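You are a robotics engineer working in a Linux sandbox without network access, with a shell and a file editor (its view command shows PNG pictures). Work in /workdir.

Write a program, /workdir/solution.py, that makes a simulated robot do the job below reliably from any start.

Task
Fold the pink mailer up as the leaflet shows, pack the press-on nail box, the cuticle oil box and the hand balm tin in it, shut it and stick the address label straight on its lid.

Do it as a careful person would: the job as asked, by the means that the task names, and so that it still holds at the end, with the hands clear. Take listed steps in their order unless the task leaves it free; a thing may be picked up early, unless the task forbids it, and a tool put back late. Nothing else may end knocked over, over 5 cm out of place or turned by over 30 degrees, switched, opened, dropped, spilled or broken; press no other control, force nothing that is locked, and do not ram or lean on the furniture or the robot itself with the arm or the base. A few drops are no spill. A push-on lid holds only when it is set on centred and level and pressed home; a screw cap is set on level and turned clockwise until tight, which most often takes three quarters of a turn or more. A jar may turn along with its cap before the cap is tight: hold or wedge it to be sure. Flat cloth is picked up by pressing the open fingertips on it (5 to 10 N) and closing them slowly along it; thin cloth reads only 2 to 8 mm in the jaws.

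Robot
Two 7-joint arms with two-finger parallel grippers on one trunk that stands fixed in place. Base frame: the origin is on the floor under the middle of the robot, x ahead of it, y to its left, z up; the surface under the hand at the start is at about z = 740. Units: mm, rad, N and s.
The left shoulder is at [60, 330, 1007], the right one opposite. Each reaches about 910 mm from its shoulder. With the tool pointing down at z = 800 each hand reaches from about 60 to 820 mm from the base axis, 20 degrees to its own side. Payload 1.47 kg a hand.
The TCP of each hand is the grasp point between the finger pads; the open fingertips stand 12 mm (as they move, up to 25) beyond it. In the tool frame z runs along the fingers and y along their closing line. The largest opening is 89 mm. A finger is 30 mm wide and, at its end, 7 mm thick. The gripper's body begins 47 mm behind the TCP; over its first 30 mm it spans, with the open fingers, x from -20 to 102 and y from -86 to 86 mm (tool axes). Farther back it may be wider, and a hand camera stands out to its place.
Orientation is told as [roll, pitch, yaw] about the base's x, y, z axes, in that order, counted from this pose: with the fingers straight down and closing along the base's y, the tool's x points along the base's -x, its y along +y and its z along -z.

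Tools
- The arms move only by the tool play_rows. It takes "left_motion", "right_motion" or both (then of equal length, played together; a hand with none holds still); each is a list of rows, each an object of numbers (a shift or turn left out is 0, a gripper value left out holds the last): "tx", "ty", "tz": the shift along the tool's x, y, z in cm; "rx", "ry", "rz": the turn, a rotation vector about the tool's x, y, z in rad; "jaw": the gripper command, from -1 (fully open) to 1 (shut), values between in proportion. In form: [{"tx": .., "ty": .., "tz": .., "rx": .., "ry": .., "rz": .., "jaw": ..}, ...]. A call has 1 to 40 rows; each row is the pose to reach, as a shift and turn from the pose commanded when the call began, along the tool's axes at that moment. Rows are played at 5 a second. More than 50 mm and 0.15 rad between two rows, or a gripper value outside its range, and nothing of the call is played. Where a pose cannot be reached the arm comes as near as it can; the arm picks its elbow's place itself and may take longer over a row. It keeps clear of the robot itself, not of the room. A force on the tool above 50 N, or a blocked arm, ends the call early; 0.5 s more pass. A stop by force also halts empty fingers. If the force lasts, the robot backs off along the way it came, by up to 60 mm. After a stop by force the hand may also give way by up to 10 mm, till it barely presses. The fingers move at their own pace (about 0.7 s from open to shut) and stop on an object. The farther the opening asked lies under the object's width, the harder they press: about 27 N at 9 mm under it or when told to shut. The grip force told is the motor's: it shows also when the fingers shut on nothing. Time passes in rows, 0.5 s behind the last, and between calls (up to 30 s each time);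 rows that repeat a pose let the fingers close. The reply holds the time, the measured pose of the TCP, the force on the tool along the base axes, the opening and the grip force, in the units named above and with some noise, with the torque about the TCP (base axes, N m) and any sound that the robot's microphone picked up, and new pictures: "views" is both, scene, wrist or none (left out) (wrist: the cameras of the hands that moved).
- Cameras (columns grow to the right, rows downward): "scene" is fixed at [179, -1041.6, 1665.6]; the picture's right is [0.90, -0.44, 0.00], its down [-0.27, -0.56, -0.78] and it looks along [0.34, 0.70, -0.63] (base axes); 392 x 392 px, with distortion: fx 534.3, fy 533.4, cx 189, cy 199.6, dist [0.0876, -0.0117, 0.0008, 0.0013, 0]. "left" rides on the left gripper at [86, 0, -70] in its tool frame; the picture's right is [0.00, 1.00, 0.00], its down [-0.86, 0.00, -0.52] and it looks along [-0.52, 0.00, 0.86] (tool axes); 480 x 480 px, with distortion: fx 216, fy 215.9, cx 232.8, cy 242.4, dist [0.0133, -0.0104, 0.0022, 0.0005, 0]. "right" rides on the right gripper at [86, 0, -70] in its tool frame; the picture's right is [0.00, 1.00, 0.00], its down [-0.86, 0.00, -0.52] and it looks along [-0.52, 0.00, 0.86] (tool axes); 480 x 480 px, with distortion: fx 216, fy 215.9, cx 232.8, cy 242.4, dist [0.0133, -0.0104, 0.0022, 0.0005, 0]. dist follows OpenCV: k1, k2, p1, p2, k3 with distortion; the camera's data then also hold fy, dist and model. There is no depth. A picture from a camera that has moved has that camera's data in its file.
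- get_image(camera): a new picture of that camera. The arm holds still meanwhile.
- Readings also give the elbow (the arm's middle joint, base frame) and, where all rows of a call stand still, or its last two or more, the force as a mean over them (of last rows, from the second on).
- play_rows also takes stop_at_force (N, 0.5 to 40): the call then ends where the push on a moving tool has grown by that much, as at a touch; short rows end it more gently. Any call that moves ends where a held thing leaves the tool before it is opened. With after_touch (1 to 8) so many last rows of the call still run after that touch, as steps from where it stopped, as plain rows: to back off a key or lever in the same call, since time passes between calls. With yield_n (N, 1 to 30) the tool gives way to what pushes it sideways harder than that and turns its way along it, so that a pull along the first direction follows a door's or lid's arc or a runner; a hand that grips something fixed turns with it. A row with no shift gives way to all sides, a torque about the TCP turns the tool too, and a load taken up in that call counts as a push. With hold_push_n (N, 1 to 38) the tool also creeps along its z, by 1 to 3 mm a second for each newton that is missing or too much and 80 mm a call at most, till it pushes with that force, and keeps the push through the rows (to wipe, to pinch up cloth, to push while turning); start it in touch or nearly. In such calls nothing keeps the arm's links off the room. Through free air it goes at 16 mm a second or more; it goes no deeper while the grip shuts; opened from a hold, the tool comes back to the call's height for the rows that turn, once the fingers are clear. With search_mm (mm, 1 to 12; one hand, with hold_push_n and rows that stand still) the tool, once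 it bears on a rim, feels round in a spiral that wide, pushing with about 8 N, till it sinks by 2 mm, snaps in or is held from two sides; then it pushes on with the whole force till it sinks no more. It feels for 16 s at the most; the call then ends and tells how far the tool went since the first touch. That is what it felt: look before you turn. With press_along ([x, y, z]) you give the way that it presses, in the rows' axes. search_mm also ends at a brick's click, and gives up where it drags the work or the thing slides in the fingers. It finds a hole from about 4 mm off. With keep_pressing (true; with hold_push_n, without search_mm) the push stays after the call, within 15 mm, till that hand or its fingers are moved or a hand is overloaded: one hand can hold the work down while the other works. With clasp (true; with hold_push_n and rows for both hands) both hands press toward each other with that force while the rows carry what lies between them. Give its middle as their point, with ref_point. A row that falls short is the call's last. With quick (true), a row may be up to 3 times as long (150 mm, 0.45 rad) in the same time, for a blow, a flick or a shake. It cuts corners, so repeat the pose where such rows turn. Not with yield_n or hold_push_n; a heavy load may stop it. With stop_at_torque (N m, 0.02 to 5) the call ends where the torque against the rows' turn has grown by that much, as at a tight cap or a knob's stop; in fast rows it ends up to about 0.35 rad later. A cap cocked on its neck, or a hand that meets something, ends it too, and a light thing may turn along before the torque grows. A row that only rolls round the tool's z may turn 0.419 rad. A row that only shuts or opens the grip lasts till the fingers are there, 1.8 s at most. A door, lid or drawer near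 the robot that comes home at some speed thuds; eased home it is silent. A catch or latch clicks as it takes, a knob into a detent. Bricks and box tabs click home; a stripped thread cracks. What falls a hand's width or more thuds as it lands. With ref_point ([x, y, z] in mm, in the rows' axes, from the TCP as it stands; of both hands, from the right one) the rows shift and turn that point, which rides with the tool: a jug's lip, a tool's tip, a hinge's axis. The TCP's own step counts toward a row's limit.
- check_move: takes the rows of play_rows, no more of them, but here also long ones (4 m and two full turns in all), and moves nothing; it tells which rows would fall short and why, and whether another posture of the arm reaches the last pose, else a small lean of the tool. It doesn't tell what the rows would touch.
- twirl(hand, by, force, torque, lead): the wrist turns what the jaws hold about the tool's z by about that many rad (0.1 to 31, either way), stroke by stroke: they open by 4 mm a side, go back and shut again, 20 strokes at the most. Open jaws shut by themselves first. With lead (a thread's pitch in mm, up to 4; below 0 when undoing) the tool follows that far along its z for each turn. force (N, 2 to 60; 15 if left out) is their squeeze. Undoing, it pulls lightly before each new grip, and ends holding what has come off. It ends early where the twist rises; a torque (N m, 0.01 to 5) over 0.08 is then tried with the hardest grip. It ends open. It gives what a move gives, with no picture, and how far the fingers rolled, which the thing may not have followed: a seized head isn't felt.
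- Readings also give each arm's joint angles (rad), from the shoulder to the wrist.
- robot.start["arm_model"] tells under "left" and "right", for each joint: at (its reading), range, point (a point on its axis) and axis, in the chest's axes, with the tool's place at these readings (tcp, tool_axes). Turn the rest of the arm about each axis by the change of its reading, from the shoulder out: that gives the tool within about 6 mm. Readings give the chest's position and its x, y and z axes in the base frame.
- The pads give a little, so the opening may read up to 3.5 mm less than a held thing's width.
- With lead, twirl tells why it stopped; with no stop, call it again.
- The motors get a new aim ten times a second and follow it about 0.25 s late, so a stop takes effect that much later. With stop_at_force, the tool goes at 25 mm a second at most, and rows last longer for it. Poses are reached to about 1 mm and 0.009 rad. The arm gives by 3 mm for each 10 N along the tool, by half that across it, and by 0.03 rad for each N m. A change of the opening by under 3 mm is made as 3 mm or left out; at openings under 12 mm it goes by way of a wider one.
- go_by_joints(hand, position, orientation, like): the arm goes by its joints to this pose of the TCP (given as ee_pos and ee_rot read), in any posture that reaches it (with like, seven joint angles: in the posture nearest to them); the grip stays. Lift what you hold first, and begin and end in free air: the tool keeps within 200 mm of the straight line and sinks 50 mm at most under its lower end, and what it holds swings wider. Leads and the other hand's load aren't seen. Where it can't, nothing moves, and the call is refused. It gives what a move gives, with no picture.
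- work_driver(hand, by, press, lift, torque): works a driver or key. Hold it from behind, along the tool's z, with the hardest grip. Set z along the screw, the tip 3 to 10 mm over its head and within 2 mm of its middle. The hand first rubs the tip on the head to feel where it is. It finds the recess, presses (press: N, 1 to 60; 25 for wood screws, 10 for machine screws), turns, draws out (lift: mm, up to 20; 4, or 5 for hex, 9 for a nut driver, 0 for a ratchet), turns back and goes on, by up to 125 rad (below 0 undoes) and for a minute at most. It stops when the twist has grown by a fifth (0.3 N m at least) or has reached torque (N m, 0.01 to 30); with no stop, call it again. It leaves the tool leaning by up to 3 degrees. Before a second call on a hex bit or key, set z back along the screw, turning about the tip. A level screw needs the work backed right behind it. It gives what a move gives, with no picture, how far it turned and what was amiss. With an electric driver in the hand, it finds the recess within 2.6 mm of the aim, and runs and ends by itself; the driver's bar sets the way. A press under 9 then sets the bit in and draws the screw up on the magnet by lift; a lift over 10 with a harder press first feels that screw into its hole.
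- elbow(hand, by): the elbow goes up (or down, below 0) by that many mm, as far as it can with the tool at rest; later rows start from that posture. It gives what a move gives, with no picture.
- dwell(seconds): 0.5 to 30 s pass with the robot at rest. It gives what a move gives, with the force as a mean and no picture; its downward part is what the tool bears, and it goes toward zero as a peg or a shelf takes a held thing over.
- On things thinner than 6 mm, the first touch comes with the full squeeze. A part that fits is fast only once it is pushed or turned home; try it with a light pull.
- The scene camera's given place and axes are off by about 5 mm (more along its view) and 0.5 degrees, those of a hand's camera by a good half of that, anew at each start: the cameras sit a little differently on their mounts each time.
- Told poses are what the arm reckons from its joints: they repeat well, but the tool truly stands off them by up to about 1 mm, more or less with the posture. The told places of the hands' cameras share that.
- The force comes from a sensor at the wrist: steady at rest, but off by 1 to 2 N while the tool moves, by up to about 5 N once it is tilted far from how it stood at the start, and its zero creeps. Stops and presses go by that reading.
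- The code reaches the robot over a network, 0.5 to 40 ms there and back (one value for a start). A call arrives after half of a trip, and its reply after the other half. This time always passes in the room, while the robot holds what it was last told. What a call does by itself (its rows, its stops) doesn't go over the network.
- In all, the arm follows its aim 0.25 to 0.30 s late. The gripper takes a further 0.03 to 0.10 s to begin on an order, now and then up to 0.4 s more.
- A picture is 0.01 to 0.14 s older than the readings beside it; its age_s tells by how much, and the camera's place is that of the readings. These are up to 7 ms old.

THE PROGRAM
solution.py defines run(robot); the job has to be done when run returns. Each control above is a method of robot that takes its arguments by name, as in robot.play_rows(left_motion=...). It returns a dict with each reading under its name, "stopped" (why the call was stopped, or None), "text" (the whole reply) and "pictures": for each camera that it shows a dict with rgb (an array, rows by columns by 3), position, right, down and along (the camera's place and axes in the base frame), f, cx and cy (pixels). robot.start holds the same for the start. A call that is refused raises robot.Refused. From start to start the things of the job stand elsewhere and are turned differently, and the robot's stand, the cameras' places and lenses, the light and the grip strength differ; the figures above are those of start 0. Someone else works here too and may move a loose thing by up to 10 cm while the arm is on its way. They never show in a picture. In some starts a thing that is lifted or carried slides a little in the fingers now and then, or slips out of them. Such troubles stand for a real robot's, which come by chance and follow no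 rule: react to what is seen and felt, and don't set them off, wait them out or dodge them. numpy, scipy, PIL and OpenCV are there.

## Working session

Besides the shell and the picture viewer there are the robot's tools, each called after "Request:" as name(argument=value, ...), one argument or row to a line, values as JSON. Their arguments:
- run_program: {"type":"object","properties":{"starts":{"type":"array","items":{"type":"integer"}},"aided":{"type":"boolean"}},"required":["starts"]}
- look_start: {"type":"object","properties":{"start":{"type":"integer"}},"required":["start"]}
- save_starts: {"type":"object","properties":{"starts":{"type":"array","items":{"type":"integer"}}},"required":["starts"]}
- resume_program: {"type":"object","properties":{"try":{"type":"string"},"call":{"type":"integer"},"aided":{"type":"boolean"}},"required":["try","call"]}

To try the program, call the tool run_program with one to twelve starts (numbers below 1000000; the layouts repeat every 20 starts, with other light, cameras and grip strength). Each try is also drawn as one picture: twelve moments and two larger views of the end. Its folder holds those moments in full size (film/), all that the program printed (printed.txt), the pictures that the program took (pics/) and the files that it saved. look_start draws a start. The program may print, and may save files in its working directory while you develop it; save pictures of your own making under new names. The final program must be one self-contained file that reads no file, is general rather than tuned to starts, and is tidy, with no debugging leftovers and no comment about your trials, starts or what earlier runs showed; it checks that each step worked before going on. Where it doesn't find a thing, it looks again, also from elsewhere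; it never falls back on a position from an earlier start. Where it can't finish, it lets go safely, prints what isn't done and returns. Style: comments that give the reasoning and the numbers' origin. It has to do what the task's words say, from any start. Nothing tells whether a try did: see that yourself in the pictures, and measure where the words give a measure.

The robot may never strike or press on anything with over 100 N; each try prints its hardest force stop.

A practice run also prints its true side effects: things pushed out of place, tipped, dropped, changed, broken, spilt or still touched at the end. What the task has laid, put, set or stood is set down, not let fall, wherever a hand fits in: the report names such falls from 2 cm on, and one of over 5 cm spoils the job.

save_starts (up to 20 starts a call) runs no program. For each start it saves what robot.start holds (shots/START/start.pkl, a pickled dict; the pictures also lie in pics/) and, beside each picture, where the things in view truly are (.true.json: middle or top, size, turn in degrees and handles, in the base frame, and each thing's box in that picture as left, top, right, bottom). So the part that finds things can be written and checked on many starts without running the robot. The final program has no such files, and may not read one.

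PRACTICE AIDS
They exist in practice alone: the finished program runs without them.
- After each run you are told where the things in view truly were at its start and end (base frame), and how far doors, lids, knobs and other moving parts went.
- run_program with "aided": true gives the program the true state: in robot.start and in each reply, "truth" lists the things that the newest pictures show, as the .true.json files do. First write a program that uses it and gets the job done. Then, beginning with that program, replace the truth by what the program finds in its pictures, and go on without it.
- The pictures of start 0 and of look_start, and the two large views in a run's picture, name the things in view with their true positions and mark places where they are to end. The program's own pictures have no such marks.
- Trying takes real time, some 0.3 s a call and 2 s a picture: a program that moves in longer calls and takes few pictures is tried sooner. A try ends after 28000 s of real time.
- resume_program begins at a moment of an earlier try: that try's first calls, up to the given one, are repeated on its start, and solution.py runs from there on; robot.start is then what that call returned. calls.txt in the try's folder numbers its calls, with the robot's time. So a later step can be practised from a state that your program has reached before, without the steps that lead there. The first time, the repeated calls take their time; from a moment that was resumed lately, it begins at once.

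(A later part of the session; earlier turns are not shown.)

```bash
cd /workdir && cat src/d_bench.py
```

```text
# ---------------------------------------------------------------- the bench

# The wrist's yaw, and how far ahead of, beside and above the blank's middle the hands look from.
SURVEY = [(25, 40, 150, 270), (110, 0, 175, 200), (190, -40, 150, 270), (270, 0, 150, 170), (280, 40, 110, 280)]


class Bench:
    """What is known of the table and the things on it, and the looking that keeps it up to date."""

    def __init__(self, robot):
        self.robot, self.arms = robot, Arms(robot)
        self.mounts = {side: np.zeros(6) for side in NAME}
        # Until the blank has been seen: the middle of the room that both hands reach.
        self.mailer = {**FLAT, "x": 520.0, "y": 0.0, "z": 740.0, "yaw": -90.0}
        self.edge, self.things, self.holder, self.packed = None, {}, None, []

    @property
    def box(self):
        return frame_of(self.mailer)

    def locked(self, side):
        return self.mailer["inner", side] > 90

    def look(self, *sides):
        return [View(self.robot.get_image(camera=NAME[side])["pictures"][NAME[side]], self.mounts[side])
                for side in sides]

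    def survey(self):
        """Find the blank, the table's edge and the other things, and calibrate both cameras.
        Seen with the wrist turned four ways and from two heights, the blank's known outline tells
        each camera's error from the blank's own place and from the height of the table."""
        def coarsely(views):
            model, score = search(views, mailer_shape, self.mailer, PINK, self.mailer["z"], 320,
                                  range(-150, -29, 4), cell=4)
            self.mailer = model if score > 0.6 else self.mailer

        coarsely([View(self.robot.start["pictures"][NAME[side]], self.mounts[side]) for side in NAME])
        for extra in (0, 30, 60):
            views, x, y = [], min(self.mailer["x"], 520), np.clip(self.mailer["y"], -120, 120)
            for yaw, ahead, aside, height in SURVEY:
                place = vec(x + ahead, y, self.mailer["z"] + height + extra)
                self.arms.fly({s: Pose(place - s * aside * Y, upright(s, yaw), 60) for s in NAME})
                for side in NAME:
                    self.arms.turn(side, yaw)
                views += self.look(LEFT, RIGHT)
            coarsely(views)
            model, agreeing = fit(views, mailer_shape, self.mailer, dict(x=10, y=10, z=1, yaw=5), PINK,
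                                  list(self.mounts.values()))
            if agreeing > 600:
                self.mailer, self.edge = model, table_edge(views, model)
                for block, u in ((LABEL, 320), *((good, -280) for good in GOODS)):
                    x, y, z = self.box.point(u, 50, FEEDER.height * (block is LABEL))
                    self.things[block] = dict(x=x, y=y, z=z, yaw=-90.0)
                    self.find(block, views, 300)
                return
        raise Trouble("the flat mailer was not found")

    def find(self, block, views, span):
        """Look for a thing up to `span` from where it was last seen, and tell if it is there."""
        model = self.things[block]
        yaws = [0] if block.round else range(-180, 0, 10)
        model, _ = search(views, block.shape, model, block.colour, model["z"] + block.height, span, yaws)
        model, agreeing = fit(views, block.shape, model, dict(x=10, y=10, yaw=10), block.colour, spacing=4)
        found = agreeing > 0.6 * block.length and likeness(views, block.shape(model), block.colour) > 0.6
        if found:
            self.things[block] = model
        return found

    def see_mailer(self, sides, angles=None):
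        """Measure the mailer's place and the named creases (name: how far off it may be)."""
        views, free = self.look(*sides), {"x": 5, "y": 5, "yaw": 3, **(angles or {})}
        for attempt in range(3):
            model, agreeing = fit(views, mailer_shape, self.mailer, free, PINK)
            if likeness(views, mailer_shape(model), PINK) > 0.85 and agreeing > 150:
                self.mailer = model
                return views
            # It isn't where it was left: search around, and then once more with new pictures.
            views = self.look(*sides) if attempt else views
            yaws = self.mailer["yaw"] + np.arange(-44, 45, 4)
            self.mailer, _ = search(views[:1], mailer_shape, self.mailer, PINK, self.mailer["z"], 130, yaws)
        raise Trouble("the mailer does not look as it should")

    def see_afresh(self):
        """Measure the mailer without relying on where it was, or on how its walls and lid stood."""
        views, yaws = self.look(LEFT, RIGHT), self.mailer["yaw"] + np.arange(-44, 45, 4)
        self.mailer, _ = search(views[:1], mailer_shape, self.mailer, PINK, self.mailer["z"], 130, yaws)
        loose = ["lid"] if self.locked(LEFT) else ["back", "front", "lid"]
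        loose += [("outer", side) for side in NAME if self.mailer["back ear", side] and not self.locked(side)]
        for name in loose:
            self.mailer = max(({**self.mailer, name: float(deg)} for deg in range(0, 91, 10)),
                              key=lambda model: likeness(views, mailer_shape(model), PINK))
        self.see_mailer([LEFT, RIGHT], dict.fromkeys(loose, 10))

    def clear_hands(self):
        """Set down what is carried, let go of everything and wait beside the mailer."""
        arms, carrier = self.arms, self.arms.carrying
        arms.carrying = self.holder = None
        with suppress(Trouble, self.robot.Refused):
            if carrier:
                arms.move(carrier, arms.at[carrier].raised(self.mailer["z"] - arms.at[carrier].p[2]), stop_at_force=3)
        for side in NAME:
            with suppress(Trouble, self.robot.Refused):
                if arms.at[side].p[2] < self.mailer["z"] + 190:
                    arms.grip(side, min(arms.gap(side) + 22, OPEN), rows=4)
                    arms.move(side, arms.at[side].backed(70))
                self.hover(side, 270)

    def hover(self, side, yaw, gap=OPEN, spread=False):
        """Wait above the table, well beside the mailer: when the arm is put in order the hand swings
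        by up to 90 mm inwards and 50 down, and its camera must still clear the lid."""
        now = self.arms.yaw(side)
        on_the_way = yaw if abs(now - yaw) < 90 else np.clip(now, 25, 280)
        self.arms.fly({side: Pose(self.box.point(side * 290, -30, 255), upright(side, on_the_way), gap)})
        self.arms.turn(side, yaw, spread)

    def inspect(self, side, yaw, angles, spread=False, out=140):
        """Bring that hand's camera close and measure the mailer with both cameras."""
        if abs(self.arms.yaw(side) - yaw) > 45 or not self.arms.in_order(side, spread):
            self.hover(side, yaw, spread=spread)
        self.arms.fly({side: Pose(self.box.point(side * out, -20, 210), upright(side, yaw), OPEN)})
        return self.see_mailer([side, -side], angles)

    def roomiest(self, body, xs, wish, tall=(), low=()):
        """Where to put the mailer, square to the robot. The rectangles (u0, u1, v0, v1) of its `body`
        must keep off everything on the way there; of the room for the hands, `low` must be clear of
        everything and `tall` of the feeder. A nudge does the goods no harm, so they count less; with
        room to spare, the place nearest to `wish` wins."""
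        places = np.stack(np.meshgrid(xs, np.arange(-220, 221, 5.0)), -1).reshape(-1, 2)
        cost = 0.003 * ((places - wish) ** 2).sum(1)
        now, label = self.box, frame_of(self.things[LABEL])
        feeder = dict(zip("xyz", label.point(0, FEEDER_BEHIND, -FEEDER.height)), yaw=label.yaw)
        for block, model in {**self.things, FEEDER: feeder}.items():
            points, depths = block.border(model)[:, :2], []
            for t in (0.25, 0.5, 0.75, 1):
                offsets = points - (now.origin[:2] * (1 - t) + places * t)[:, None]
                u, v = (offsets @ rot(Z, now.yaw * (1 - t) - 90 * t)[:2, :2]).T
                room = [] if t < 1 else [*low] if block in GOODS else [*low, *tall]
                depths += [np.min([u - u0, u1 - u, v - v0, v1 - v], 0).max(0) for u0, u1, v0, v1 in body + room]
            cost += (0.1 if block in GOODS else 1.0) * np.maximum(np.max(depths, 0) + 15, 0) ** 2
        return Frame((*places[cost.argmin()], self.mailer["z"]), -90)

    def slide(self, side, goal):
        """Slide the mailer to `goal` with the hand that grips it, 1 mm up so that it doesn't bind."""
        pose = goal(self.box.local(self.arms.at[side]))
        self.arms.move(side, self.arms.at[side].raised(1), pose.raised(1), pose, step=20)
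        self.mailer.update(x=goal.origin[0], y=goal.origin[1], yaw=goal.yaw)


def table_edge(views, blank):
    """The x of the table's front edge: where the dark floor turns to bright wood, before the blank."""
    centre, half, cell, found = (blank["x"] - 170, blank["y"]), 100, 2.0, []
    for view in views:
        wood = view.on_plane(view.mask(WOOD) * view.value, centre, blank["z"], half, cell)
        value = view.on_plane(view.value, centre, blank["z"], half, cell)
        rise = np.median((wood[3:] - value[:-3]) * (value[:-3] > 0), axis=1)
        if rise.max() > 20:
            found.append(centre[0] + (rise.argmax() + 1.5 - half) * cell)
    if not found:
        raise Trouble("the table's edge was not found")
    return float(np.median(found))
```

```bash
cd /workdir && cat src/e_fold.py
```

```text
# ---------------------------------------------------------------- folding the tray
# A crease that is bent and let go keeps only about 0.57 of (bend - 10 degrees), so every panel is
# bent far past the angle at which it is to stay. All poses are worked out in the mailer's frame.

HELD_CARD = (1.5, 5.0)                           # the opening with one layer of card in the jaws
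HELD_SIDE = (7.0, 12.0)                          # and with the three layers of a rolled side wall
FLAPS = [(-223, 223, -60, 60)]                   # room that the side panels take while they lie flat
WALLED = FLAPS + [(-150, 150, 60, 110)]          # with the back wall, its ears and the wings' feet
BLANK = FLAPS + [(-150, 150, -118, 118), (-136, 136, 118, 225), (-83, 83, 225, 283)]
# Corners of the shut fingers' end, from its middle: the pads, and the ribs on their backs.
FINGER_END = np.array([(i * x, j * y, z) for x, y, z in ((15, 6, 0), (8, 12.6, -7.5))
                       for i in (-1, 1) for j in (-1, 1)])


def holds(arms, side, limits=HELD_CARD):
    return limits[0] < arms.gap(side) < limits[1]


def against(point, normal, R):
    """Shut fingers that just touch the face of the card whose middle is at `point`."""
    return tips_at(point + normal * (MID + (-(FINGER_END @ R.T) @ normal).max()), R, 0)


def push_to_edge(bench):
    """Flat card can't be picked off the table, so slide the blank until its front wall overhangs
    the edge by 34 mm. Fingertips pressed on it slip as readily as it does; instead they stand on the
    table in the two corners behind the side panels, which also turns it square."""
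    arms = bench.arms

    def behind(frame, room, w):
        # The lean lifts the cameras over the feeder.
        return {s: arms.eased(s, frame(tips_at((s * 174, 62 + room, w), aim((s * 0.12, 0, -1), s * X), 0)))
                for s in NAME}

    def paths(*stops):
        return {s: [stop[s] for stop in stops] for s in NAME}

    for attempt in range(6):
        box, goal = bench.box, bench.roomiest(BLANK, [bench.edge + 84], (0, bench.mailer["y"]))
        shift, turn = goal.origin - box.origin, goal.yaw - box.yaw
        if shift[0] > -6 and abs(turn) < 4:
            return
        arms.fly(behind(box, 8, 120))
        bench.see_mailer([LEFT, RIGHT])
        if np.linalg.norm(bench.box.origin - box.origin) > 5:
            continue
        arms.play(paths(behind(box, 8, 3.5)))
        n = int(np.hypot(np.linalg.norm(shift), 3 * turn) / 8) + 2
        way = [behind(Frame(box.origin + shift * t, box.yaw + turn * t), 0, 2.5) for t in np.linspace(0, 1, n)]
        arms.play(paths(*[behind(box, 8, 2.5)] * 4, *way, way[-1]), hold_push_n=4)
        arms.play(paths(behind(goal, 5, 10), behind(goal, 5, 120)))
        bench.mailer.update(x=goal.origin[0], y=goal.origin[1], yaw=goal.yaw)
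        bench.see_mailer([LEFT, RIGHT])
    raise Trouble("the blank could not be slid to the table's edge")


def wall_grip(side, wall, gap):
    """Jaws 24 mm deep astride the front wall, which stands at `wall` degrees. The hand tilts 20 degrees
    to its own side, so that both hands fit on the wall."""
    c, s = cos_sin(wall)
    w = max(MID + WALL_V * s - 24, 10)
    return tips_at((side * 31, -WALL_V - c * (WALL_V + w / s) / 2, w), aim((-side * 0.364, 0, -1), side * X), gap)


def take_wall(bench, side):
    """Grip the front wall from above and free the other hand. The closing jaws draw the wall upright,
    and rise with its edge, which would stick on the pad."""
    arms = bench.arms
    if bench.holder == side:
        return
    bench.inspect(side, 270, {"front": 25})
    box, wall = bench.box, min(bench.mailer["front"], 90)
    if wall < 25:
        raise Trouble("the front wall does not stand up")
    arms.fly({side: box(wall_grip(side, wall, 70)).backed(60)})
    arms.move(side, *[box(wall_grip(side, wall, gap)) for gap in (70, 55, 40)],
              *[box(wall_grip(side, a, 24 / np.tan(np.radians(a)))) for a in np.linspace(max(wall, 35), 90, 5)],
              *[box(wall_grip(side, 90, 0))] * 2)
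    if not holds(arms, side, (1.5, 8)):
        raise Trouble("the front wall could not be gripped")
    if bench.holder:
        let_go(bench, bench.holder)
    else:
        arms.move(side, arms.at[side].raised(-16), step=2, stop_at_force=3)
        arms.ease(side)
    bench.holder, bench.mailer["front"] = side, 88.0


def take_side(bench, side):
    """Grip a rolled side wall from above, unless that hand has kept hold of it."""
    arms = bench.arms
    if bench.holder == side:
        return
    bench.inspect(side, 25, {"lid": 4}, spread=True)
    pose = bench.box(tips_at((side * EAR_U, -15, 30), aim(-Z, -Y), 0))
    arms.fly({side: pose.raised(70).opened(36)})
    arms.move(side, pose.opened(36))
    arms.grip(side, 0)
    if not holds(arms, side, HELD_SIDE):
        raise Trouble(f"the {NAME[side]} wall could not be gripped")
    bench.holder = side


def let_go(bench, side):
    bench.arms.grip(side, 25, rows=4)
    bench.arms.move(side, bench.arms.at[side].backed(70))


def pin(bench, side, u, v):
    """Hold the card down with the shut fingertips, leaning out of the other hand's way."""
    pose = bench.arms.eased(side, bench.box(tips_at((u, v, 12), aim((-0.4 * side, -0.3, -1), side * X), 0)))
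    bench.arms.fly({side: pose.raised(35)})
    bench.arms.move(side, pose)
    bench.arms.press(side, 25, keep=True)


def wall_push(side, u, wall):
    """Shut fingers under the front wall, 40 mm from its crease. They lean by 32 degrees, so up to
    58 the wall's edge rides on them, and from there on their tips push its face."""
    c, s = cos_sin(wall)
    along, outward = vec(0, -c, s), vec(0, -s, -c)
    crease, R = vec(u, -WALL_V, MID), aim((0, np.tan(np.radians(32)), -1), -side * X)
    if wall > 58:
        return against(crease + along * 40, outward, R)
    back = np.cross(X, R[:, 2])
    return tips_at(crease + along * 58.5 + outward * MID - back * 12.6 + R[:, 2] * 30, R, 0)


def raise_front_wall(bench):
    """One hand pins the floor. The other reaches under the overhanging wall and pushes it over to
    135 degrees, which leaves it at 65. Then it can be taken from above."""
    arms = bench.arms
    if bench.mailer["front"] > 30:
        return take_wall(bench, LEFT)
    push_to_edge(bench)
    # The farther hand pushes, on the far part of the wall: a nearer arm would have to fold up.
    # The pin stands in line with the push, or the blank would turn about it.
    box, side = bench.box, LEFT if bench.mailer["y"] < 0 else RIGHT
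    u = np.clip(box.origin[1] - side * 60, -60, 60)
    under = box(wall_push(side, u, -10))
    bench.hover(side, 90, 0)
    pin(bench, -side, u, 35)
    arms.fly({side: under.shifted(box.way(0, -40, 70))})
    path = [box(wall_push(side, u, a)) for a in (*range(-10, 136, 5), 135, *range(120, 59, -15))]
    arms.move(side, under.shifted(box.way(0, -30, 0)), *path, path[-1].backed(70))
    arms.move(-side, arms.at[-side].backed(50))
    for hand in (side, -side):
        bench.hover(hand, 270)
    bench.mailer["front"] = 65.0
    take_wall(bench, LEFT)


def crease_back_wall(bench):
    """The long lid hangs on the back wall and would give first, so the crease is made from the other
    side: the lid is pinned and the floor swung over the back wall by the front wall, to 145 degrees,
    where the ears meet the side panels. Set down again, the wall stands at about 60 degrees."""
    arms = bench.arms
    take_wall(bench, LEFT)
    bench.see_mailer([RIGHT, LEFT], {"front": 5})
    grip = bench.box.local(arms.at[LEFT]).turned(-X, vec(0, -WALL_V, MID), 90 - bench.mailer["front"])
    # Near enough for the hand to reach over, with the crease on the table and clear of the leaflet.
    x = np.clip(400, bench.edge - 40, bench.edge + 20)
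    here = bench.roomiest(BLANK, [x], (x, np.clip(bench.mailer["y"], -60, 20)), tall=[(-223, 223, 60, 165)])

    def swung(box, floor, wall, lift=0.0):
        return box(grip.turned(-X, vec(0, -WALL_V, MID), wall - 90)
                   .turned(-X, vec(0, WALL_V, MID), floor)).raised(lift)

    def wall(floor):
        return np.interp(floor, (0, 100, 145), (90, -10, -25))      # keeps the hand nearly upright

    bench.slide(LEFT, here)
    # From 25 degrees on, a lid that an earlier swing has left standing lies low enough to be pinned.
    arms.move(LEFT, *[swung(here, a, wall(a)) for a in range(5, 26, 5)])
    pin(bench, RIGHT, 60, 180)
    arms.move(LEFT, *[swung(here, a, wall(a)) for a in range(30, 121, 5)])
    # Past the upright the crease can no longer skid through under the hand, and the pin can go.
    away = arms.at[RIGHT].backed(30)
    arms.move(RIGHT, away, away.shifted(here.way(150, -20, 120)))
    arms.move(LEFT, *[swung(here, a, wall(a), -1) for a in (*range(125, 146, 5), 145, 145)])
    arms.move(LEFT, *[swung(here, a, wall(a), (145 - a) / 6) for a in range(140, 94, -5)],
              *[swung(here, a, max(-10, 90 - 1.25 * a), min(8, a / 10)) for a in range(90, -1, -5)])
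    bench.mailer["back"] = 60.0
    if not holds(arms, LEFT):
        raise Trouble("the front wall slipped out of the fingers")
    bench.slide(LEFT, place_for_ears(bench, LEFT))
    bench.inspect(RIGHT, 270, {"back": 10, "lid": 4, "front": 4})
    if bench.mailer["back"] < 50:
        raise Trouble("the back wall does not stand up")


def tray_xs(bench):
    """From where the whole floor lies on the table to a little behind that."""
    return bench.edge + np.arange(65, 131, 5.0)


def place_for_ears(bench, side):
    """The right hand needs room by the feeder; the left one for getting under the left panel later."""
    if side == RIGHT:
        return bench.roomiest(WALLED, tray_xs(bench), (450, -40), tall=[(0, 290, -110, 90), (0, 265, 90, 145)])
    return bench.roomiest(WALLED, tray_xs(bench), (450, -80), low=[(-255, 0, -40, 10)])


def ear_push(side, end, wall, ear, lean, out=34, up=22, forward=0):
    """Shut fingers behind the ear of that wall, `out` from its crease and `up` along the wall."""
    c, s = cos_sin(wall)
    along, inward = vec(0, end * c, s), vec(0, -end * s, c)
    c, s = cos_sin(ear)
    point = vec(side * EAR_U, end * WALL_V, MID) + along * up + (side * X * c + inward * s) * out
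    R = aim(-Z - side * X * np.tan(np.radians(lean)) + Y * np.tan(np.radians(forward)), -Y)
    return against(point, side * X * s - inward * c, R)


def fold_ears(bench, side):
    """Sweep both ears of one side round to 170 degrees, which leaves them at about 85. The hand
    comes back the same way, so that it doesn't brush them open."""
    arms = bench.arms
    take_wall(bench, -side)
    bench.slide(-side, place_for_ears(bench, side))
    bench.inspect(side, 25, {"back": 5, "lid": 4, "front": 4}, spread=True)
    box, wall = bench.box, bench.mailer["back"]
    sweep = (*range(-10, 171, 12), 170, *range(150, 69, -20))

    def front(ear):
        return arms.eased(side, box(ear_push(side, FRONT, 90, ear, 15)))

    def back(ear):
        # The hand starts out sideways to get in under the wing, and ends leaning away from the lid.
        return box(ear_push(side, BACK, wall, ear, np.interp(ear, (45, 100), (40, 15)),
                            np.interp(ear, (0, 60), (42, 34)), np.interp(ear, (0, 60), (22, 18)),
                            np.interp(ear, (45, 100), (0, 10 + max(0, wall - 65)))))

    arms.fly({side: front(-20).raised(70)})
    arms.move(side, front(-20), *map(front, sweep), front(70).raised(60))
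    beside = back(-15).shifted(box.way(side * 32, 0, 25))
    arms.move(side, beside.shifted(box.way(0, -60, 30)), beside, back(-15))
    arms.move(side, *map(back, sweep), back(70).shifted(box.way(side * 30, -30, 60)))
    bench.mailer.update({("front ear", side): 85.0, ("back ear", side): 85.0})
    arms.fly({side: Pose(box.point(side * 235, -20, 210), upright(side, 25), OPEN)})


def square_walls(bench):
    """A side panel only rolls over ears whose walls stand upright, so the right hand must hold both
    walls at once, by the tips of both right ears. Pulled upright and let go, the back wall stops 10
    degrees higher than before, and then the tips are just near enough for one grip. Pushed down, the
    pads slide on the front ear and take the back ear along."""
    arms = bench.arms
    take_wall(bench, LEFT)
    bench.slide(LEFT, place_for_ears(bench, LEFT))
    bench.inspect(RIGHT, 25, {"back": 5, "lid": 4, "front": 4}, spread=True)
    box, leaning = bench.box, bench.mailer["back"]

    def on_back_ear(wall, u, gap):
        return box(tips_at((u, 22, 22), aim((0, 0.3, -1), -Y), gap).turned(X, vec(0, WALL_V, MID), wall - 90))

    def on_tips(u, v, gap, lean=3):
        return box(tips_at((u, v, 28), aim((0, np.tan(np.radians(lean)), -1), -Y), gap))

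    closing = np.linspace(EAR_U + 3, EAR_U, 5)
    arms.fly({RIGHT: on_back_ear(leaning, closing[0], 30).backed(55)})
    arms.move(RIGHT, on_back_ear(leaning, closing[0], 30), *[on_back_ear(leaning, u, 0) for u in closing])
    if not holds(arms, RIGHT):
        raise Trouble("the right back ear could not be gripped")
    arms.move(RIGHT, *[on_back_ear(a, EAR_U, 0) for a in (*np.linspace(leaning, 88, 6), 88)])
    arms.move(RIGHT, *[on_back_ear(a, EAR_U, 0) for a in (84, 80, 76, 72, 72)])
    arms.grip(RIGHT, 26, rows=4)
    arms.move(RIGHT, on_tips(closing[0], 4, 26), *[on_tips(u, 4, 0) for u in closing])
    # Rocking the hand keeps the pads sliding.
    arms.move(RIGHT, *[on_tips(EAR_U, max(4 - row, -3), 0, lean) for row, lean in enumerate((3, 7, 11, 7) * 4 + (3,))],
              hold_push_n=38)
    arms.ease(RIGHT)
    if not holds(arms, RIGHT):
        raise Trouble("the right ears could not be gripped")
    let_go(bench, LEFT)
    bench.holder = None
    bench.mailer.update({"back": 89.0, "front": 88.0, ("front ear", RIGHT): 90.0, ("back ear", RIGHT): 90.0})


# The fingertips' ways round a side panel: u, w, the hand's lean and its opening. Open fingers give way
# when pushed on their backs, so shut ones first raise the panel and crease its top over the ears.
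# Then the outer finger backs the outer wall while the inner one draws the far half down inside.
CREASE = [(206, 9.5, 45, 0), (182, 54, 45, 0), (144, 86, 45, 0), (104, 98, 45, 0), (81, 94, 45, 0),
          (67, 81, 45, 0), (61, 65, 45, 0), (63, 55, 45, 0)]
ROLL = [(175, 62, 52, 46), (94, 68.5, 52, 46), (81.7, 54, 35, 47), (80.4, 40.3, 20, 41), (84, 33, 10, 31),
        (85, 24, 4, 29), (86, 16, 0, 30)]


def roll_side(bench, side):
    """Roll a side panel over the ears until its tabs click into the floor, and keep hold of it."""
    arms = bench.arms
    bench.inspect(side, 25, {"back": 3, "lid": 4, "front": 3}, spread=True)
    box, held = bench.box, arms.at[-side]

    def at(u, w, lean, gap):
        c, s = cos_sin(lean)
        return box(tips_at((side * u, -15, w), aim((-side * s, 0, -c), -Y), gap))

    arms.fly({side: at(262, 90, 45, 0)})
    if not bench.mailer["top", side]:
        # The other hand tips the tray by 5.5 degrees: the panel's end rises 30 mm, room for the fingers.
        tipped = held.turned(box.way(0, -side, 0), box.point(-side * OUTER_U, 0, 0), 5.5)
        arms.play({side: [at(262, 60, 45, 0), at(226, 9.5, 45, 0), at(*CREASE[0]), at(*CREASE[0])],
                   -side: [tipped, tipped, tipped, held]})
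        arms.move(side, *[at(*key) for key in (*between(CREASE, 3), CREASE[-1], *CREASE[:1:-1])], at(175, 80, 52, 0))
    bench.mailer.update({("outer", side): 50.0, ("top", side): 50.0, ("inner", side): 40.0})
    arms.heard = ""
    for attempt in range(3):
        arms.move(side, *[at(*key) for key in (ROLL[0], *between(ROLL, 4))])
        # Two pinches bend the inner wall home, and its tabs catch in their slots. A push on the
        # wall's top seats them.
        for u in (EAR_U - 5, EAR_U):
            arms.move(side, *[at(u, 14, 0, 0)] * 8, *[at(u, 14, 0, 36)] * 5)
        arms.move(side, at(EAR_U, 90, 0, 36), *[at(EAR_U, 90, 0, 0)] * 3, at(EAR_U, 70, 0, 0))
        arms.press(side, 15)
        arms.move(side, at(EAR_U, 90, 0, 0), *[at(EAR_U, 90, 0, 36)] * 2)
        if "click" in arms.heard:
            break
        arms.move(side, at(EAR_U, 130, 0, 46), at(190, 120, 52, 46))
    else:
        raise Trouble(f"the {NAME[side]} wall did not lock")
    bench.mailer.update({("outer", side): 90.0, ("top", side): 87.0, ("inner", side): 93.0,
                         ("front ear", side): 90.0, ("back ear", side): 90.0})
    arms.move(side, at(EAR_U, 30, 0, 36))
    arms.grip(side, 0)
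    if not holds(arms, side, HELD_SIDE):
        raise Trouble(f"the {NAME[side]} wall could not be gripped")
    arms.grip(-side, 30, rows=4)
    arms.move(-side, arms.at[-side].raised(85))
    bench.holder = side


def fold_right_ears(bench):
    fold_ears(bench, RIGHT)


def fold_left_ears(bench):
    fold_ears(bench, LEFT)


def roll_left_side(bench):
    if not bench.locked(LEFT):
        square_walls(bench)
        roll_side(bench, LEFT)


def roll_right_side(bench):
    if bench.locked(RIGHT):
        return
    take_side(bench, LEFT)
    # The right hand works from far out, so it needs room beside or before the feeder.
    bench.slide(LEFT, bench.roomiest([(-100, 223, -60, 60)], tray_xs(bench), (450, 40),
                                     tall=[(0, 370, -130, 45)], low=[(0, 255, -60, 60)]))
    roll_side(bench, RIGHT)
```

```bash
cd /workdir && cat src/f_pack.py src/g_shut.py src/h_label.py
```

```text
# ---------------------------------------------------------------- packing
# The goods lie side by side within 70 mm of the middle, which leaves room for the lid's wings. For
# each: u and v where it is lowered, and the hand's turn, which keeps it off the walls and the lid.

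PLACES = {NAILS: (-34, 2, 0), OIL: (25, 4, 0), TIN: (45, 0, 55)}
LEANING = rot(Y, -8) @ DOWN                      # leans the hand away from the standing lid
TIP_HEIGHT = 5.0                                 # fingertips above a thing's underside
TRAY_HEIGHT = 62.0


def place_tray(bench):
    """Slide the tray to where it stays, with room for the left hand to pick and for the right hand
    to lie level with the label, and let go of it."""
    take_side(bench, RIGHT)
    goal = bench.roomiest([(-100, 100, -60, 60)], tray_xs(bench), (450, -60),
                          tall=[(0, 400, -70, 20), (0, 190, -100, 90)], low=[(-270, 100, -130, 130)])
    bench.slide(RIGHT, goal)
    bench.arms.grip(RIGHT, 30, rows=4)
    bench.arms.move(RIGHT, bench.arms.at[RIGHT].raised(85))
    bench.holder = None
    bench.inspect(RIGHT, 270, {"back": 2, "lid": 4}, out=235)


def grasp(bench, good):
    """The grasp across the thing, of the possible turns the one that keeps the fingers clearest of
    its neighbours and the camera off the lid, and otherwise needs the least turning later."""
    model, box = bench.things[good], bench.box
    others = np.vstack([block.border(there) for block, there in bench.things.items() if block is not good])

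    def pose(yaw):
        return tips_at(frame_of(model).point(0, 0, TIP_HEIGHT), rot(Z, yaw) @ LEANING, good.width)

    def cost(yaw):
        p, R, _ = pose(yaw)
        beside = np.abs((others - p) @ R)[:, :2] - (15, good.width / 2 + 20)
        u, v, _ = box.R.T @ (p + R @ vec(86, 0, -70) - box.origin)
        to_lid = np.hypot(max(abs(u) - 135, 0), v - 61)
        return yaw + 100 * max(5 - beside.max(1).min(), 0) + 100 * max(45 - to_lid, 0)

    yaws = np.arange(30, 330, 10) if good.round else np.arange((model["yaw"] - 25) % 180 + 25, 330, 180)
    return pose(min(yaws, key=cost))


def locate(bench, good):
    """Find the thing again from straight above. If it has been moved, look wider from higher up."""
    for height, span in ((110, 40), (260, 200), (330, 350)):
        above = grasp(bench, good).raised(height).opened(min(good.width + 30, OPEN))
        bench.arms.fly({LEFT: bench.arms.eased(LEFT, above)})
        before = frame_of(bench.things[good]).origin
        if bench.find(good, bench.look(LEFT), span):
            return height == 110 and np.linalg.norm(frame_of(bench.things[good]).origin - before) < 15
    raise Trouble(f"the {good.name} was not found")


def pick(bench, good):
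    """Take the thing off the table, and tell if that worked."""
    arms = bench.arms
    if not locate(bench, good):
        return False
    pose = grasp(bench, good).opened(good.width + 14)
    arms.fly({LEFT: pose.raised(good.height + 8)})
    if not arms.move(LEFT, pose, stop_at_force=5):
        # 4 mm under its width is about the lightest grip that these jaws have.
        if abs(arms.grip(LEFT, good.width - 4) - good.width) < 3.6:
            return True
        arms.grip(LEFT, good.width + 14)
    arms.move(LEFT, arms.at[LEFT].raised(60))
    return False


def put_in(bench, good):
    """Carry the thing low over the table and round the lid, lift it over the side wall and set it
    down by touch."""
    arms = bench.arms
    u, v, turn = PLACES[good]

    def at(u, v, w, turn=turn):
        R = rot(Z, 90 + turn) @ LEANING
        return bench.box(tips_at((u, v, w + TIP_HEIGHT), R, good.width)).opened(None)

    arms.carrying = LEFT
    lifted = arms.at[LEFT].raised(30)
    arms.move(LEFT, lifted, lifted.shifted(bench.box.way(min(-260 - bench.box.local(lifted).p[0], 0), 0, 0)))
    arms.fly({LEFT: at(-260, -10, 30, max(turn, 30))})
    bench.see_mailer([RIGHT])
    over = TRAY_HEIGHT + 20
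    arms.move(LEFT, at(-175, -5, over), at(u, v - 4, over), at(u, v, 35))
    if arms.reading(LEFT, "finger_force") < 4:
        raise Slipped()
    arms.move(LEFT, at(u, v, -2), stop_at_force=3)
    arms.carrying = None
    arms.grip(LEFT, good.width + 6, rows=4)
    arms.move(LEFT, arms.at[LEFT].shifted(bench.box.way(0, -5, 85)))


def close_up(bench):
    """Push the two boxes together to the left: the fingers' room between them is needed for the tin."""
    def at(u, w):
        return bench.box(against(vec(u - MID, 0, w), X, aim((0.3, 0.14, -1), -Y)))

    start, end = PLACES[OIL][0] + OIL.width / 2 + 6, NAILS.width + OIL.width - 69
    bench.arms.move(LEFT, *[at(start, 90)] * 3, at(start, 10))
    bench.arms.move(LEFT, at(end, 10), at(end + 5, 10), step=5)
    bench.arms.move(LEFT, at(end + 5, 100))


def packed(bench, good, view):
    """Is the thing's colour seen in the tray, over a third of its size or more? Print takes the rest."""
    u, v = np.mgrid[-88:89, -56:57].reshape(2, -1)
    points = np.c_[u, v, np.full(len(u), CARD + good.height)] @ bench.box.R.T + bench.box.origin
    inside = sample(view.mask(good.colour), view.project(points)[None])[0] > 0.5
    if inside.sum() < good.length * good.width / 3:
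        return False
    bench.things[good].update(zip("xy", points[inside].mean(0)))
    return True


def pack_goods(bench):
    arms, angles = bench.arms, {"back": 2, "lid": 4}
    bench.inspect(LEFT, 25, angles)
    for good in GOODS[len(bench.packed):]:
        for attempt in range(7):
            if attempt == 0 or arms.at[LEFT].p[2] > bench.box.origin[2] + 200:
                bench.hover(LEFT, 25)
            if not pick(bench, good):
                continue
            try:
                put_in(bench, good)
                if good is OIL:
                    close_up(bench)
            except Slipped:
                arms.carrying = None
                bench.things[good].update(zip("xy", arms.at[LEFT].p))
                arms.move(LEFT, arms.at[LEFT].raised(90))
            if packed(bench, good, bench.inspect(LEFT, 25, angles)[0]):
                bench.packed.append(good)
                break
        else:
            raise Trouble(f"the {good.name} could not be packed")


# ---------------------------------------------------------------- shutting

LID_AT = vec(0, 61.5, 60.3)                      # the lid's crease, with the back wall upright
LID_LENGTH = LID_V - BACK_V


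def slanted(side):
    """Fingers pointing in and down from that side, closing across the standing lid."""
    return aim((-side, 0, -1), side * X)


def wing_sweep(side, wing):
    """Shut fingers behind a wing of the standing lid, 32 mm from its crease."""
    c, s = cos_sin(wing)
    return against(vec(side * (WING_U + 32 * c), LID_AT[1] - 32 * s, 128), vec(side * s, c, 0), slanted(side))


def wing_pinch(side, wing):
    """Open jaws with one finger on the wing and the other behind the lid, ready to squeeze."""
    c, s = cos_sin(wing)
    turn = rot(Z, side * np.interp(wing, (100, 150), (25, 0)))
    R, across, normal = turn @ slanted(side), turn @ Y, vec(side * s, c, 0)
    front = vec(side * (WING_U + 26 * c), LID_AT[1] - 26 * s, 122) + normal * (MID + 15 * abs(R[:, 0] @ normal))
    gap = (LID_AT[1] + np.interp(wing, (100, 150), (18, 4)) - front[1]) / across[1]
    return tips_at(front + across * gap / 2, R, gap)


def flap_sweep(side, flap):
    """Shut fingers behind the tuck flap of the standing lid, 34 mm from its crease."""
    c, s = cos_sin(flap)
    point = LID_AT + vec(side * 10, 0.5 - 34 * s, LID_LENGTH + 34 * c)
    return against(point, vec(0, c, s), aim(-Z, side * X))


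def closing_side(bench):
    """The hand on whose side the mailer stands has the reach to work over its middle."""
    return LEFT if bench.mailer["y"] > 0 else RIGHT


def crease_lid(bench):
    """Fold the tuck flap and both wings far enough to stay inside the walls. The mailer is light,
    so one hand always holds the lid. A wing is swept round and then squeezed flat, which leaves it
    at 103 degrees; that squeeze is also the hold while the other hand folds the second wing."""
    arms, side = bench.arms, closing_side(bench)
    if bench.mailer["lid"] > 60:
        return
    bench.hover(-side, 270)
    bench.inspect(side, 270, {"back": 2, "lid": 4})
    box = bench.box

    def fold_wing(s):
        arms.fly({s: box(wing_sweep(s, -25)).shifted(box.way(s * 60, 0, 60))})
        path = [box(wing_sweep(s, a)) for a in (-25, *range(-10, 150, 12), 150, 150, *range(130, 59, -20))]
        arms.move(s, *path, path[-1].shifted(box.way(s * 50, 0, 50)))
        arms.fly({s: box(wing_pinch(s, 65)).backed(70)})
        arms.move(s, *[box(wing_pinch(s, a)) for a in (65, *range(72, 161, 8))],
                  *[box(tips_at((s * (WING_U - 24), LID_AT[1] - 2, 122), slanted(s), 0))] * 5)
        if not holds(arms, s, (3.5, 12)):
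            raise Trouble("the lid's wing could not be squeezed flat")

    hold = box(tips_at((-side * 74, LID_AT[1], 112), slanted(-side), 0))
    arms.fly({-side: hold.backed(90).opened(40)})
    arms.move(-side, hold.opened(40))
    arms.grip(-side, 0)
    if not holds(arms, -side):
        raise Trouble("the lid could not be gripped")

    path = [box(flap_sweep(side, a)) for a in (-20, *range(-10, 161, 10), 160, *range(140, 39, -20))]
    arms.move(side, arms.at[side].raised(90))
    arms.fly({side: path[0].raised(50)})
    arms.move(side, *path, path[-1].raised(30), path[-1].shifted(box.way(side * 150, 30, 60)))

    fold_wing(side)
    arms.grip(-side, 30, rows=4)
    arms.move(-side, hold.backed(90).opened(30))
    fold_wing(-side)
    release = {s: [box(wing_pinch(s, a)) for a in range(160, 79, -20)] for s in NAME}
    arms.play({s: path + [path[-1].backed(70)] for s, path in release.items()})
    bench.mailer.update({"flap": 78.0, ("wing", LEFT): 103.0, ("wing", RIGHT): 103.0})


def cage(side, lid, flap, out):
    """Jaws over the crease between lid and tuck flap, with the lid `lid` degrees short of shut: the
    rear fingertip is on the lid, the front one on the flap, `out` from the crease."""
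    c, s = cos_sin(lid)
    crease, normal = vec(side * 10, 59.5 - LID_LENGTH * c, LID_AT[2] + LID_LENGTH * s), vec(0, s, c)
    tilt = rot(X, -0.7 * max(0, lid - flap / 2))
    c, s = cos_sin(lid - flap)
    front = crease + vec(0, -c, s) * out + vec(0, s, c) * MID
    gap = (MID - (front - crease) @ normal) / (tilt @ Y @ normal)
    return tips_at(front + tilt @ Y * gap / 2, aim(tilt @ -Z, side * X), gap)


def lid_push(side, lid):
    """The rear fingertip on the lid near its front edge, the front one clear of the front wall."""
    c, s = cos_sin(lid)
    front = 59.5 - LID_LENGTH * c - 14
    rear = 59.5 - (LID_LENGTH - 50) * c + MID * s
    w = LID_AT[2] + (LID_LENGTH - 50) * s + MID * c
    return tips_at((side * 10, (front + rear) / 2, w), aim(-Z, side * X), rear - front)


# How far the lid is short of shut, the flap's fold, and the front finger's place on the flap. The
# flap is bent in past square just while its end passes the front wall.
CLOSING = [(86, 72, 30), (70, 80, 32), (50, 90, 30), (35, 102, 28), (24, 106, 24), (17, 102, 19)]


def lid_is_home(bench, side):
    """Press the lid down near its front edge and let it up slowly: let go at once, it would spring
    out. Pictures from above can't tell its last few degrees, but the height of a light touch does."""
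    arms, box = bench.arms, bench.box
    over = box(tips_at((side * 10, -35, TRAY_HEIGHT + 12), aim(-Z, side * X), 0))
    arms.move(side, arms.at[side].raised(20), *[over.raised(15)] * 3, over)
    for newtons in (8, 18):
        arms.press(side, newtons)
        arms.move(side, arms.at[side].raised(12), step=1.5)
        arms.move(side, over.raised(-15), stop_at_force=1.5)
        ajar = arms.measured(side).p[2] - over.raised(-12).p[2]
        if ajar < 5:
            break
    arms.move(side, arms.at[side].raised(6), step=1.5)
    arms.move(side, arms.at[side].raised(60))
    return ajar < 5


def shut_lid(bench):
    arms, side = bench.arms, closing_side(bench)
    bench.hover(-side, 270)
    bench.inspect(side, 270, {"back": 2, "lid": 6, "flap": 8, ("wing", LEFT): 8, ("wing", RIGHT): 8})
    if bench.mailer["lid"] < 60:
        box = bench.box
        over = box(cage(side, 86, 66, 30))
        over = over.opened(over.gap + 16)
        arms.move(side, arms.at[side].raised(50))
        arms.fly({side: arms.eased(side, over.raised(45))})
        path = [box(cage(side, *key)) for key in (CLOSING[0], *between(CLOSING, 4))]
        arms.move(side, over, *path)
        arms.move(side, *[box(lid_push(side, a)) for a in (14, 11, 8, 6, 4, 2, 1, 0, -1, -2, -3)], stop_at_force=15)
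        if arms.measured(side).p[2] > box(lid_push(side, 5)).p[2]:
            # Lifted straight, the jaws would take the mailer with them.
            arms.move(side, *[pose.opened(OPEN) for pose in path[::-2]], over.raised(30).opened(OPEN))
            raise Trouble("the lid stood on a wall")
        arms.move(side, arms.at[side].raised(15), step=5)
        bench.mailer.update({"lid": 90.0, "flap": 90.0, ("wing", LEFT): 90.0, ("wing", RIGHT): 90.0})
    if not lid_is_home(bench, side):
        raise Trouble("the lid did not stay shut")


# ---------------------------------------------------------------- the label
# The label's frame is like the mailer's: u along its length, v towards the feeder. It is handled as
# three stiff thirds that bend at u = 16 and u = -16. A straight pull would drag the feeder along;
# peeled from its right end it comes off with a few newtons.

THIRD = LABEL.length / 3
BEND = vec(THIRD / 2, 0, 0)
PINCH = vec(34, -27, 0)                          # on the strip that stands out from the feeder
ON_LID = (20, 0, 62.5)                           # the label's middle, as the leaflet shows it


def label_grip(skew, roll, bend=BEND, gap=0):
    """Level fingers, turned by `skew` from the label's length, on its right third. That is rolled
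    up by `roll` about its bend, and the bend is then brought to `bend`."""
    level = tips_at(PINCH, rot(Z, -skew) @ aim(-X, Y), 0)
    return level.turned(-Y, BEND, roll).shifted(bend - BEND).opened(gap)


def skew_for(bench):
    """A feeder that stands far off is only reached from somewhat nearer the robot."""
    label, shoulder = frame_of(bench.things[LABEL]), bench.arms.shoulder[RIGHT]
    return next((skew for skew in range(0, 30, 5)
                 if np.linalg.norm(label(label_grip(skew, 0)).backed(WRIST + 35).p - shoulder) < REACH[1]), 30)


def arc(centre_u, radius, deg):
    c, s = cos_sin(deg)
    return vec(centre_u + radius * c, 0, radius * s)


def hanging_label_shape(model):
    """The label hanging from the fingers, with its thirds sloping down by three angles."""
    frame, ends = frame_of(model), [BEND + arc(0, THIRD, model["held"]), BEND]
    for slope in (model["middle"], model["free"]):
        ends.append(ends[-1] - arc(0, THIRD, slope))
    ends, half = np.array(ends) @ frame.R.T + frame.origin, frame.way(0, LABEL.width / 2, 0)
    return [vec(a - half, a + half, b + half, b - half) for a, b in zip(ends, ends[1:])]


def peel_label(bench):
    """Take the label off the feeder, and tell the skew of the grip."""
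    arms = bench.arms
    for attempt in range(4):
        was = frame_of(bench.things[LABEL])
        arms.fly({RIGHT: arms.eased(RIGHT, was(tips_at((0, -10, 120 + 50 * attempt), aim(-Z, Y), 24)))})
        views = bench.look(RIGHT)
        if not bench.find(LABEL, views, 200):
            continue
        label, skew = frame_of(bench.things[LABEL]), skew_for(bench)
        arms.fly({RIGHT: label(label_grip(skew, 40, gap=24)).raised(60)})
        views += bench.look(RIGHT)
        model, agreeing = fit(views, LABEL.shape, bench.things[LABEL], dict(x=3, y=3, z=1, yaw=2), WHITE, spacing=4)
        if agreeing < 200:
            continue
        bench.things[LABEL], label = model, frame_of(model)
        pinch = label(label_grip(skew, 0, gap=24))
        arms.move(RIGHT, pinch.backed(35).raised(50))
        if arms.move(RIGHT, pinch.backed(35), pinch, stop_at_force=8):
            arms.move(RIGHT, pinch.backed(35), pinch.backed(35).raised(80))
            continue
        arms.grip(RIGHT, 0)
        arms.carrying = RIGHT
        second = arc(-THIRD / 2, THIRD, 40)
        bends = [arc(-THIRD / 2, THIRD, a) for a in np.linspace(0, 40, 13)]
        bends += [second + arc(-THIRD, THIRD, a) for a in np.linspace(0, 40, 13)]
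        arms.move(RIGHT, *[label(label_grip(skew, a)) for a in range(4, 41, 4)],
                  *[label(label_grip(skew, 40, bend)) for bend in bends])
        arms.move(RIGHT, arms.at[RIGHT].raised(40))
        return skew
    raise Trouble("the label was not found")


def lay_label(bench):
    """Lay the label on the lid with the right hand, and take it from there with the left."""
    arms = bench.arms
    bench.hover(RIGHT, 270)
    bench.inspect(LEFT, 270, {})
    skew = peel_label(bench)
    bench.see_mailer([LEFT])
    lid = Frame(bench.box.point(*ON_LID), bench.box.yaw)
    arms.fly({RIGHT: lid(label_grip(skew, 10, BEND + 70 * Z)), LEFT: lid(tips_at((-30, 0, 150), aim(-Z, -X), 60))})
    views = bench.look(LEFT)
    model = dict(zip("xyz", lid.point(0, 0, 70)), yaw=lid.yaw, held=10.0, middle=22.0, free=30.0)
    model, agreeing = fit(views, hanging_label_shape, model, dict(x=4, y=4, yaw=5, middle=10, free=10), WHITE, spacing=4)
    if agreeing < 100:
        arms.carrying = None
        raise Trouble("the label is not in the fingers")
    # Lay the hand's path so that the label as it really hangs, not as it was meant to, lands square.
    seen = Frame((model["x"], model["y"], lid.origin[2]), model["yaw"])

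    def laying(roll, bend):
        return lid(seen.local(lid(label_grip(skew, roll, bend))))

    # The free end touches first; the bend then swings down about it, so that the label lies flat.
    arms.play({RIGHT: [laying(10, arc(-48, 63.8, 26) + 6 * Z)], LEFT: [lid(dab(-THIRD, 70))]})
    arms.move(RIGHT, *[laying(np.interp(a, (3, 26), (40, 10)), arc(-48, 63.8, a)) for a in range(26, -1, -2)])
    arms.move(LEFT, lid(dab(-THIRD, 5)))
    arms.press(LEFT, 10, keep=True)
    arms.carrying = None
    arms.grip(RIGHT, 8, rows=4)
    away = arms.at[RIGHT].backed(35)
    arms.move(RIGHT, away, step=8)
    arms.move(RIGHT, away.backed(40).raised(120))
    arms.move(LEFT, arms.at[LEFT].raised(12), step=1.5)


def dab(u, w, gap=0):
    return tips_at((u, 0, w), aim((0.35, 0, -1), -X), gap)


def rub_label(bench):
    """Dab each third down, in the middle and with parted fingertips along both edges; the fingers'
    aim 4 mm under the lid makes about 12 N. Then measure how the label lies."""
    arms, lid = bench.arms, Frame(bench.box.point(*ON_LID), bench.box.yaw)
    arms.fly({LEFT: lid(dab(-THIRD, 12))})
    for gap in (0, 36):
        arms.move(LEFT, *[lid(dab(u, w, gap)) for u in (-THIRD, 0, THIRD) for w in (12, 12, 4, -4, -4, -4, 0, 3, 12)])
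    arms.move(LEFT, lid(tips_at((-30, 0, 150), aim(-Z, -X), 60)))
    views = bench.see_mailer([LEFT])
    model = dict(zip("xyz", bench.box.point(*ON_LID)), yaw=bench.box.yaw)
    model, agreeing = fit(views, LABEL.shape, model, dict(x=5, y=5, yaw=5), WHITE, spacing=4)
    if agreeing < 120 or abs(model["yaw"] - bench.box.yaw) > 5:
        raise Trouble("the label does not lie flat and straight")
```

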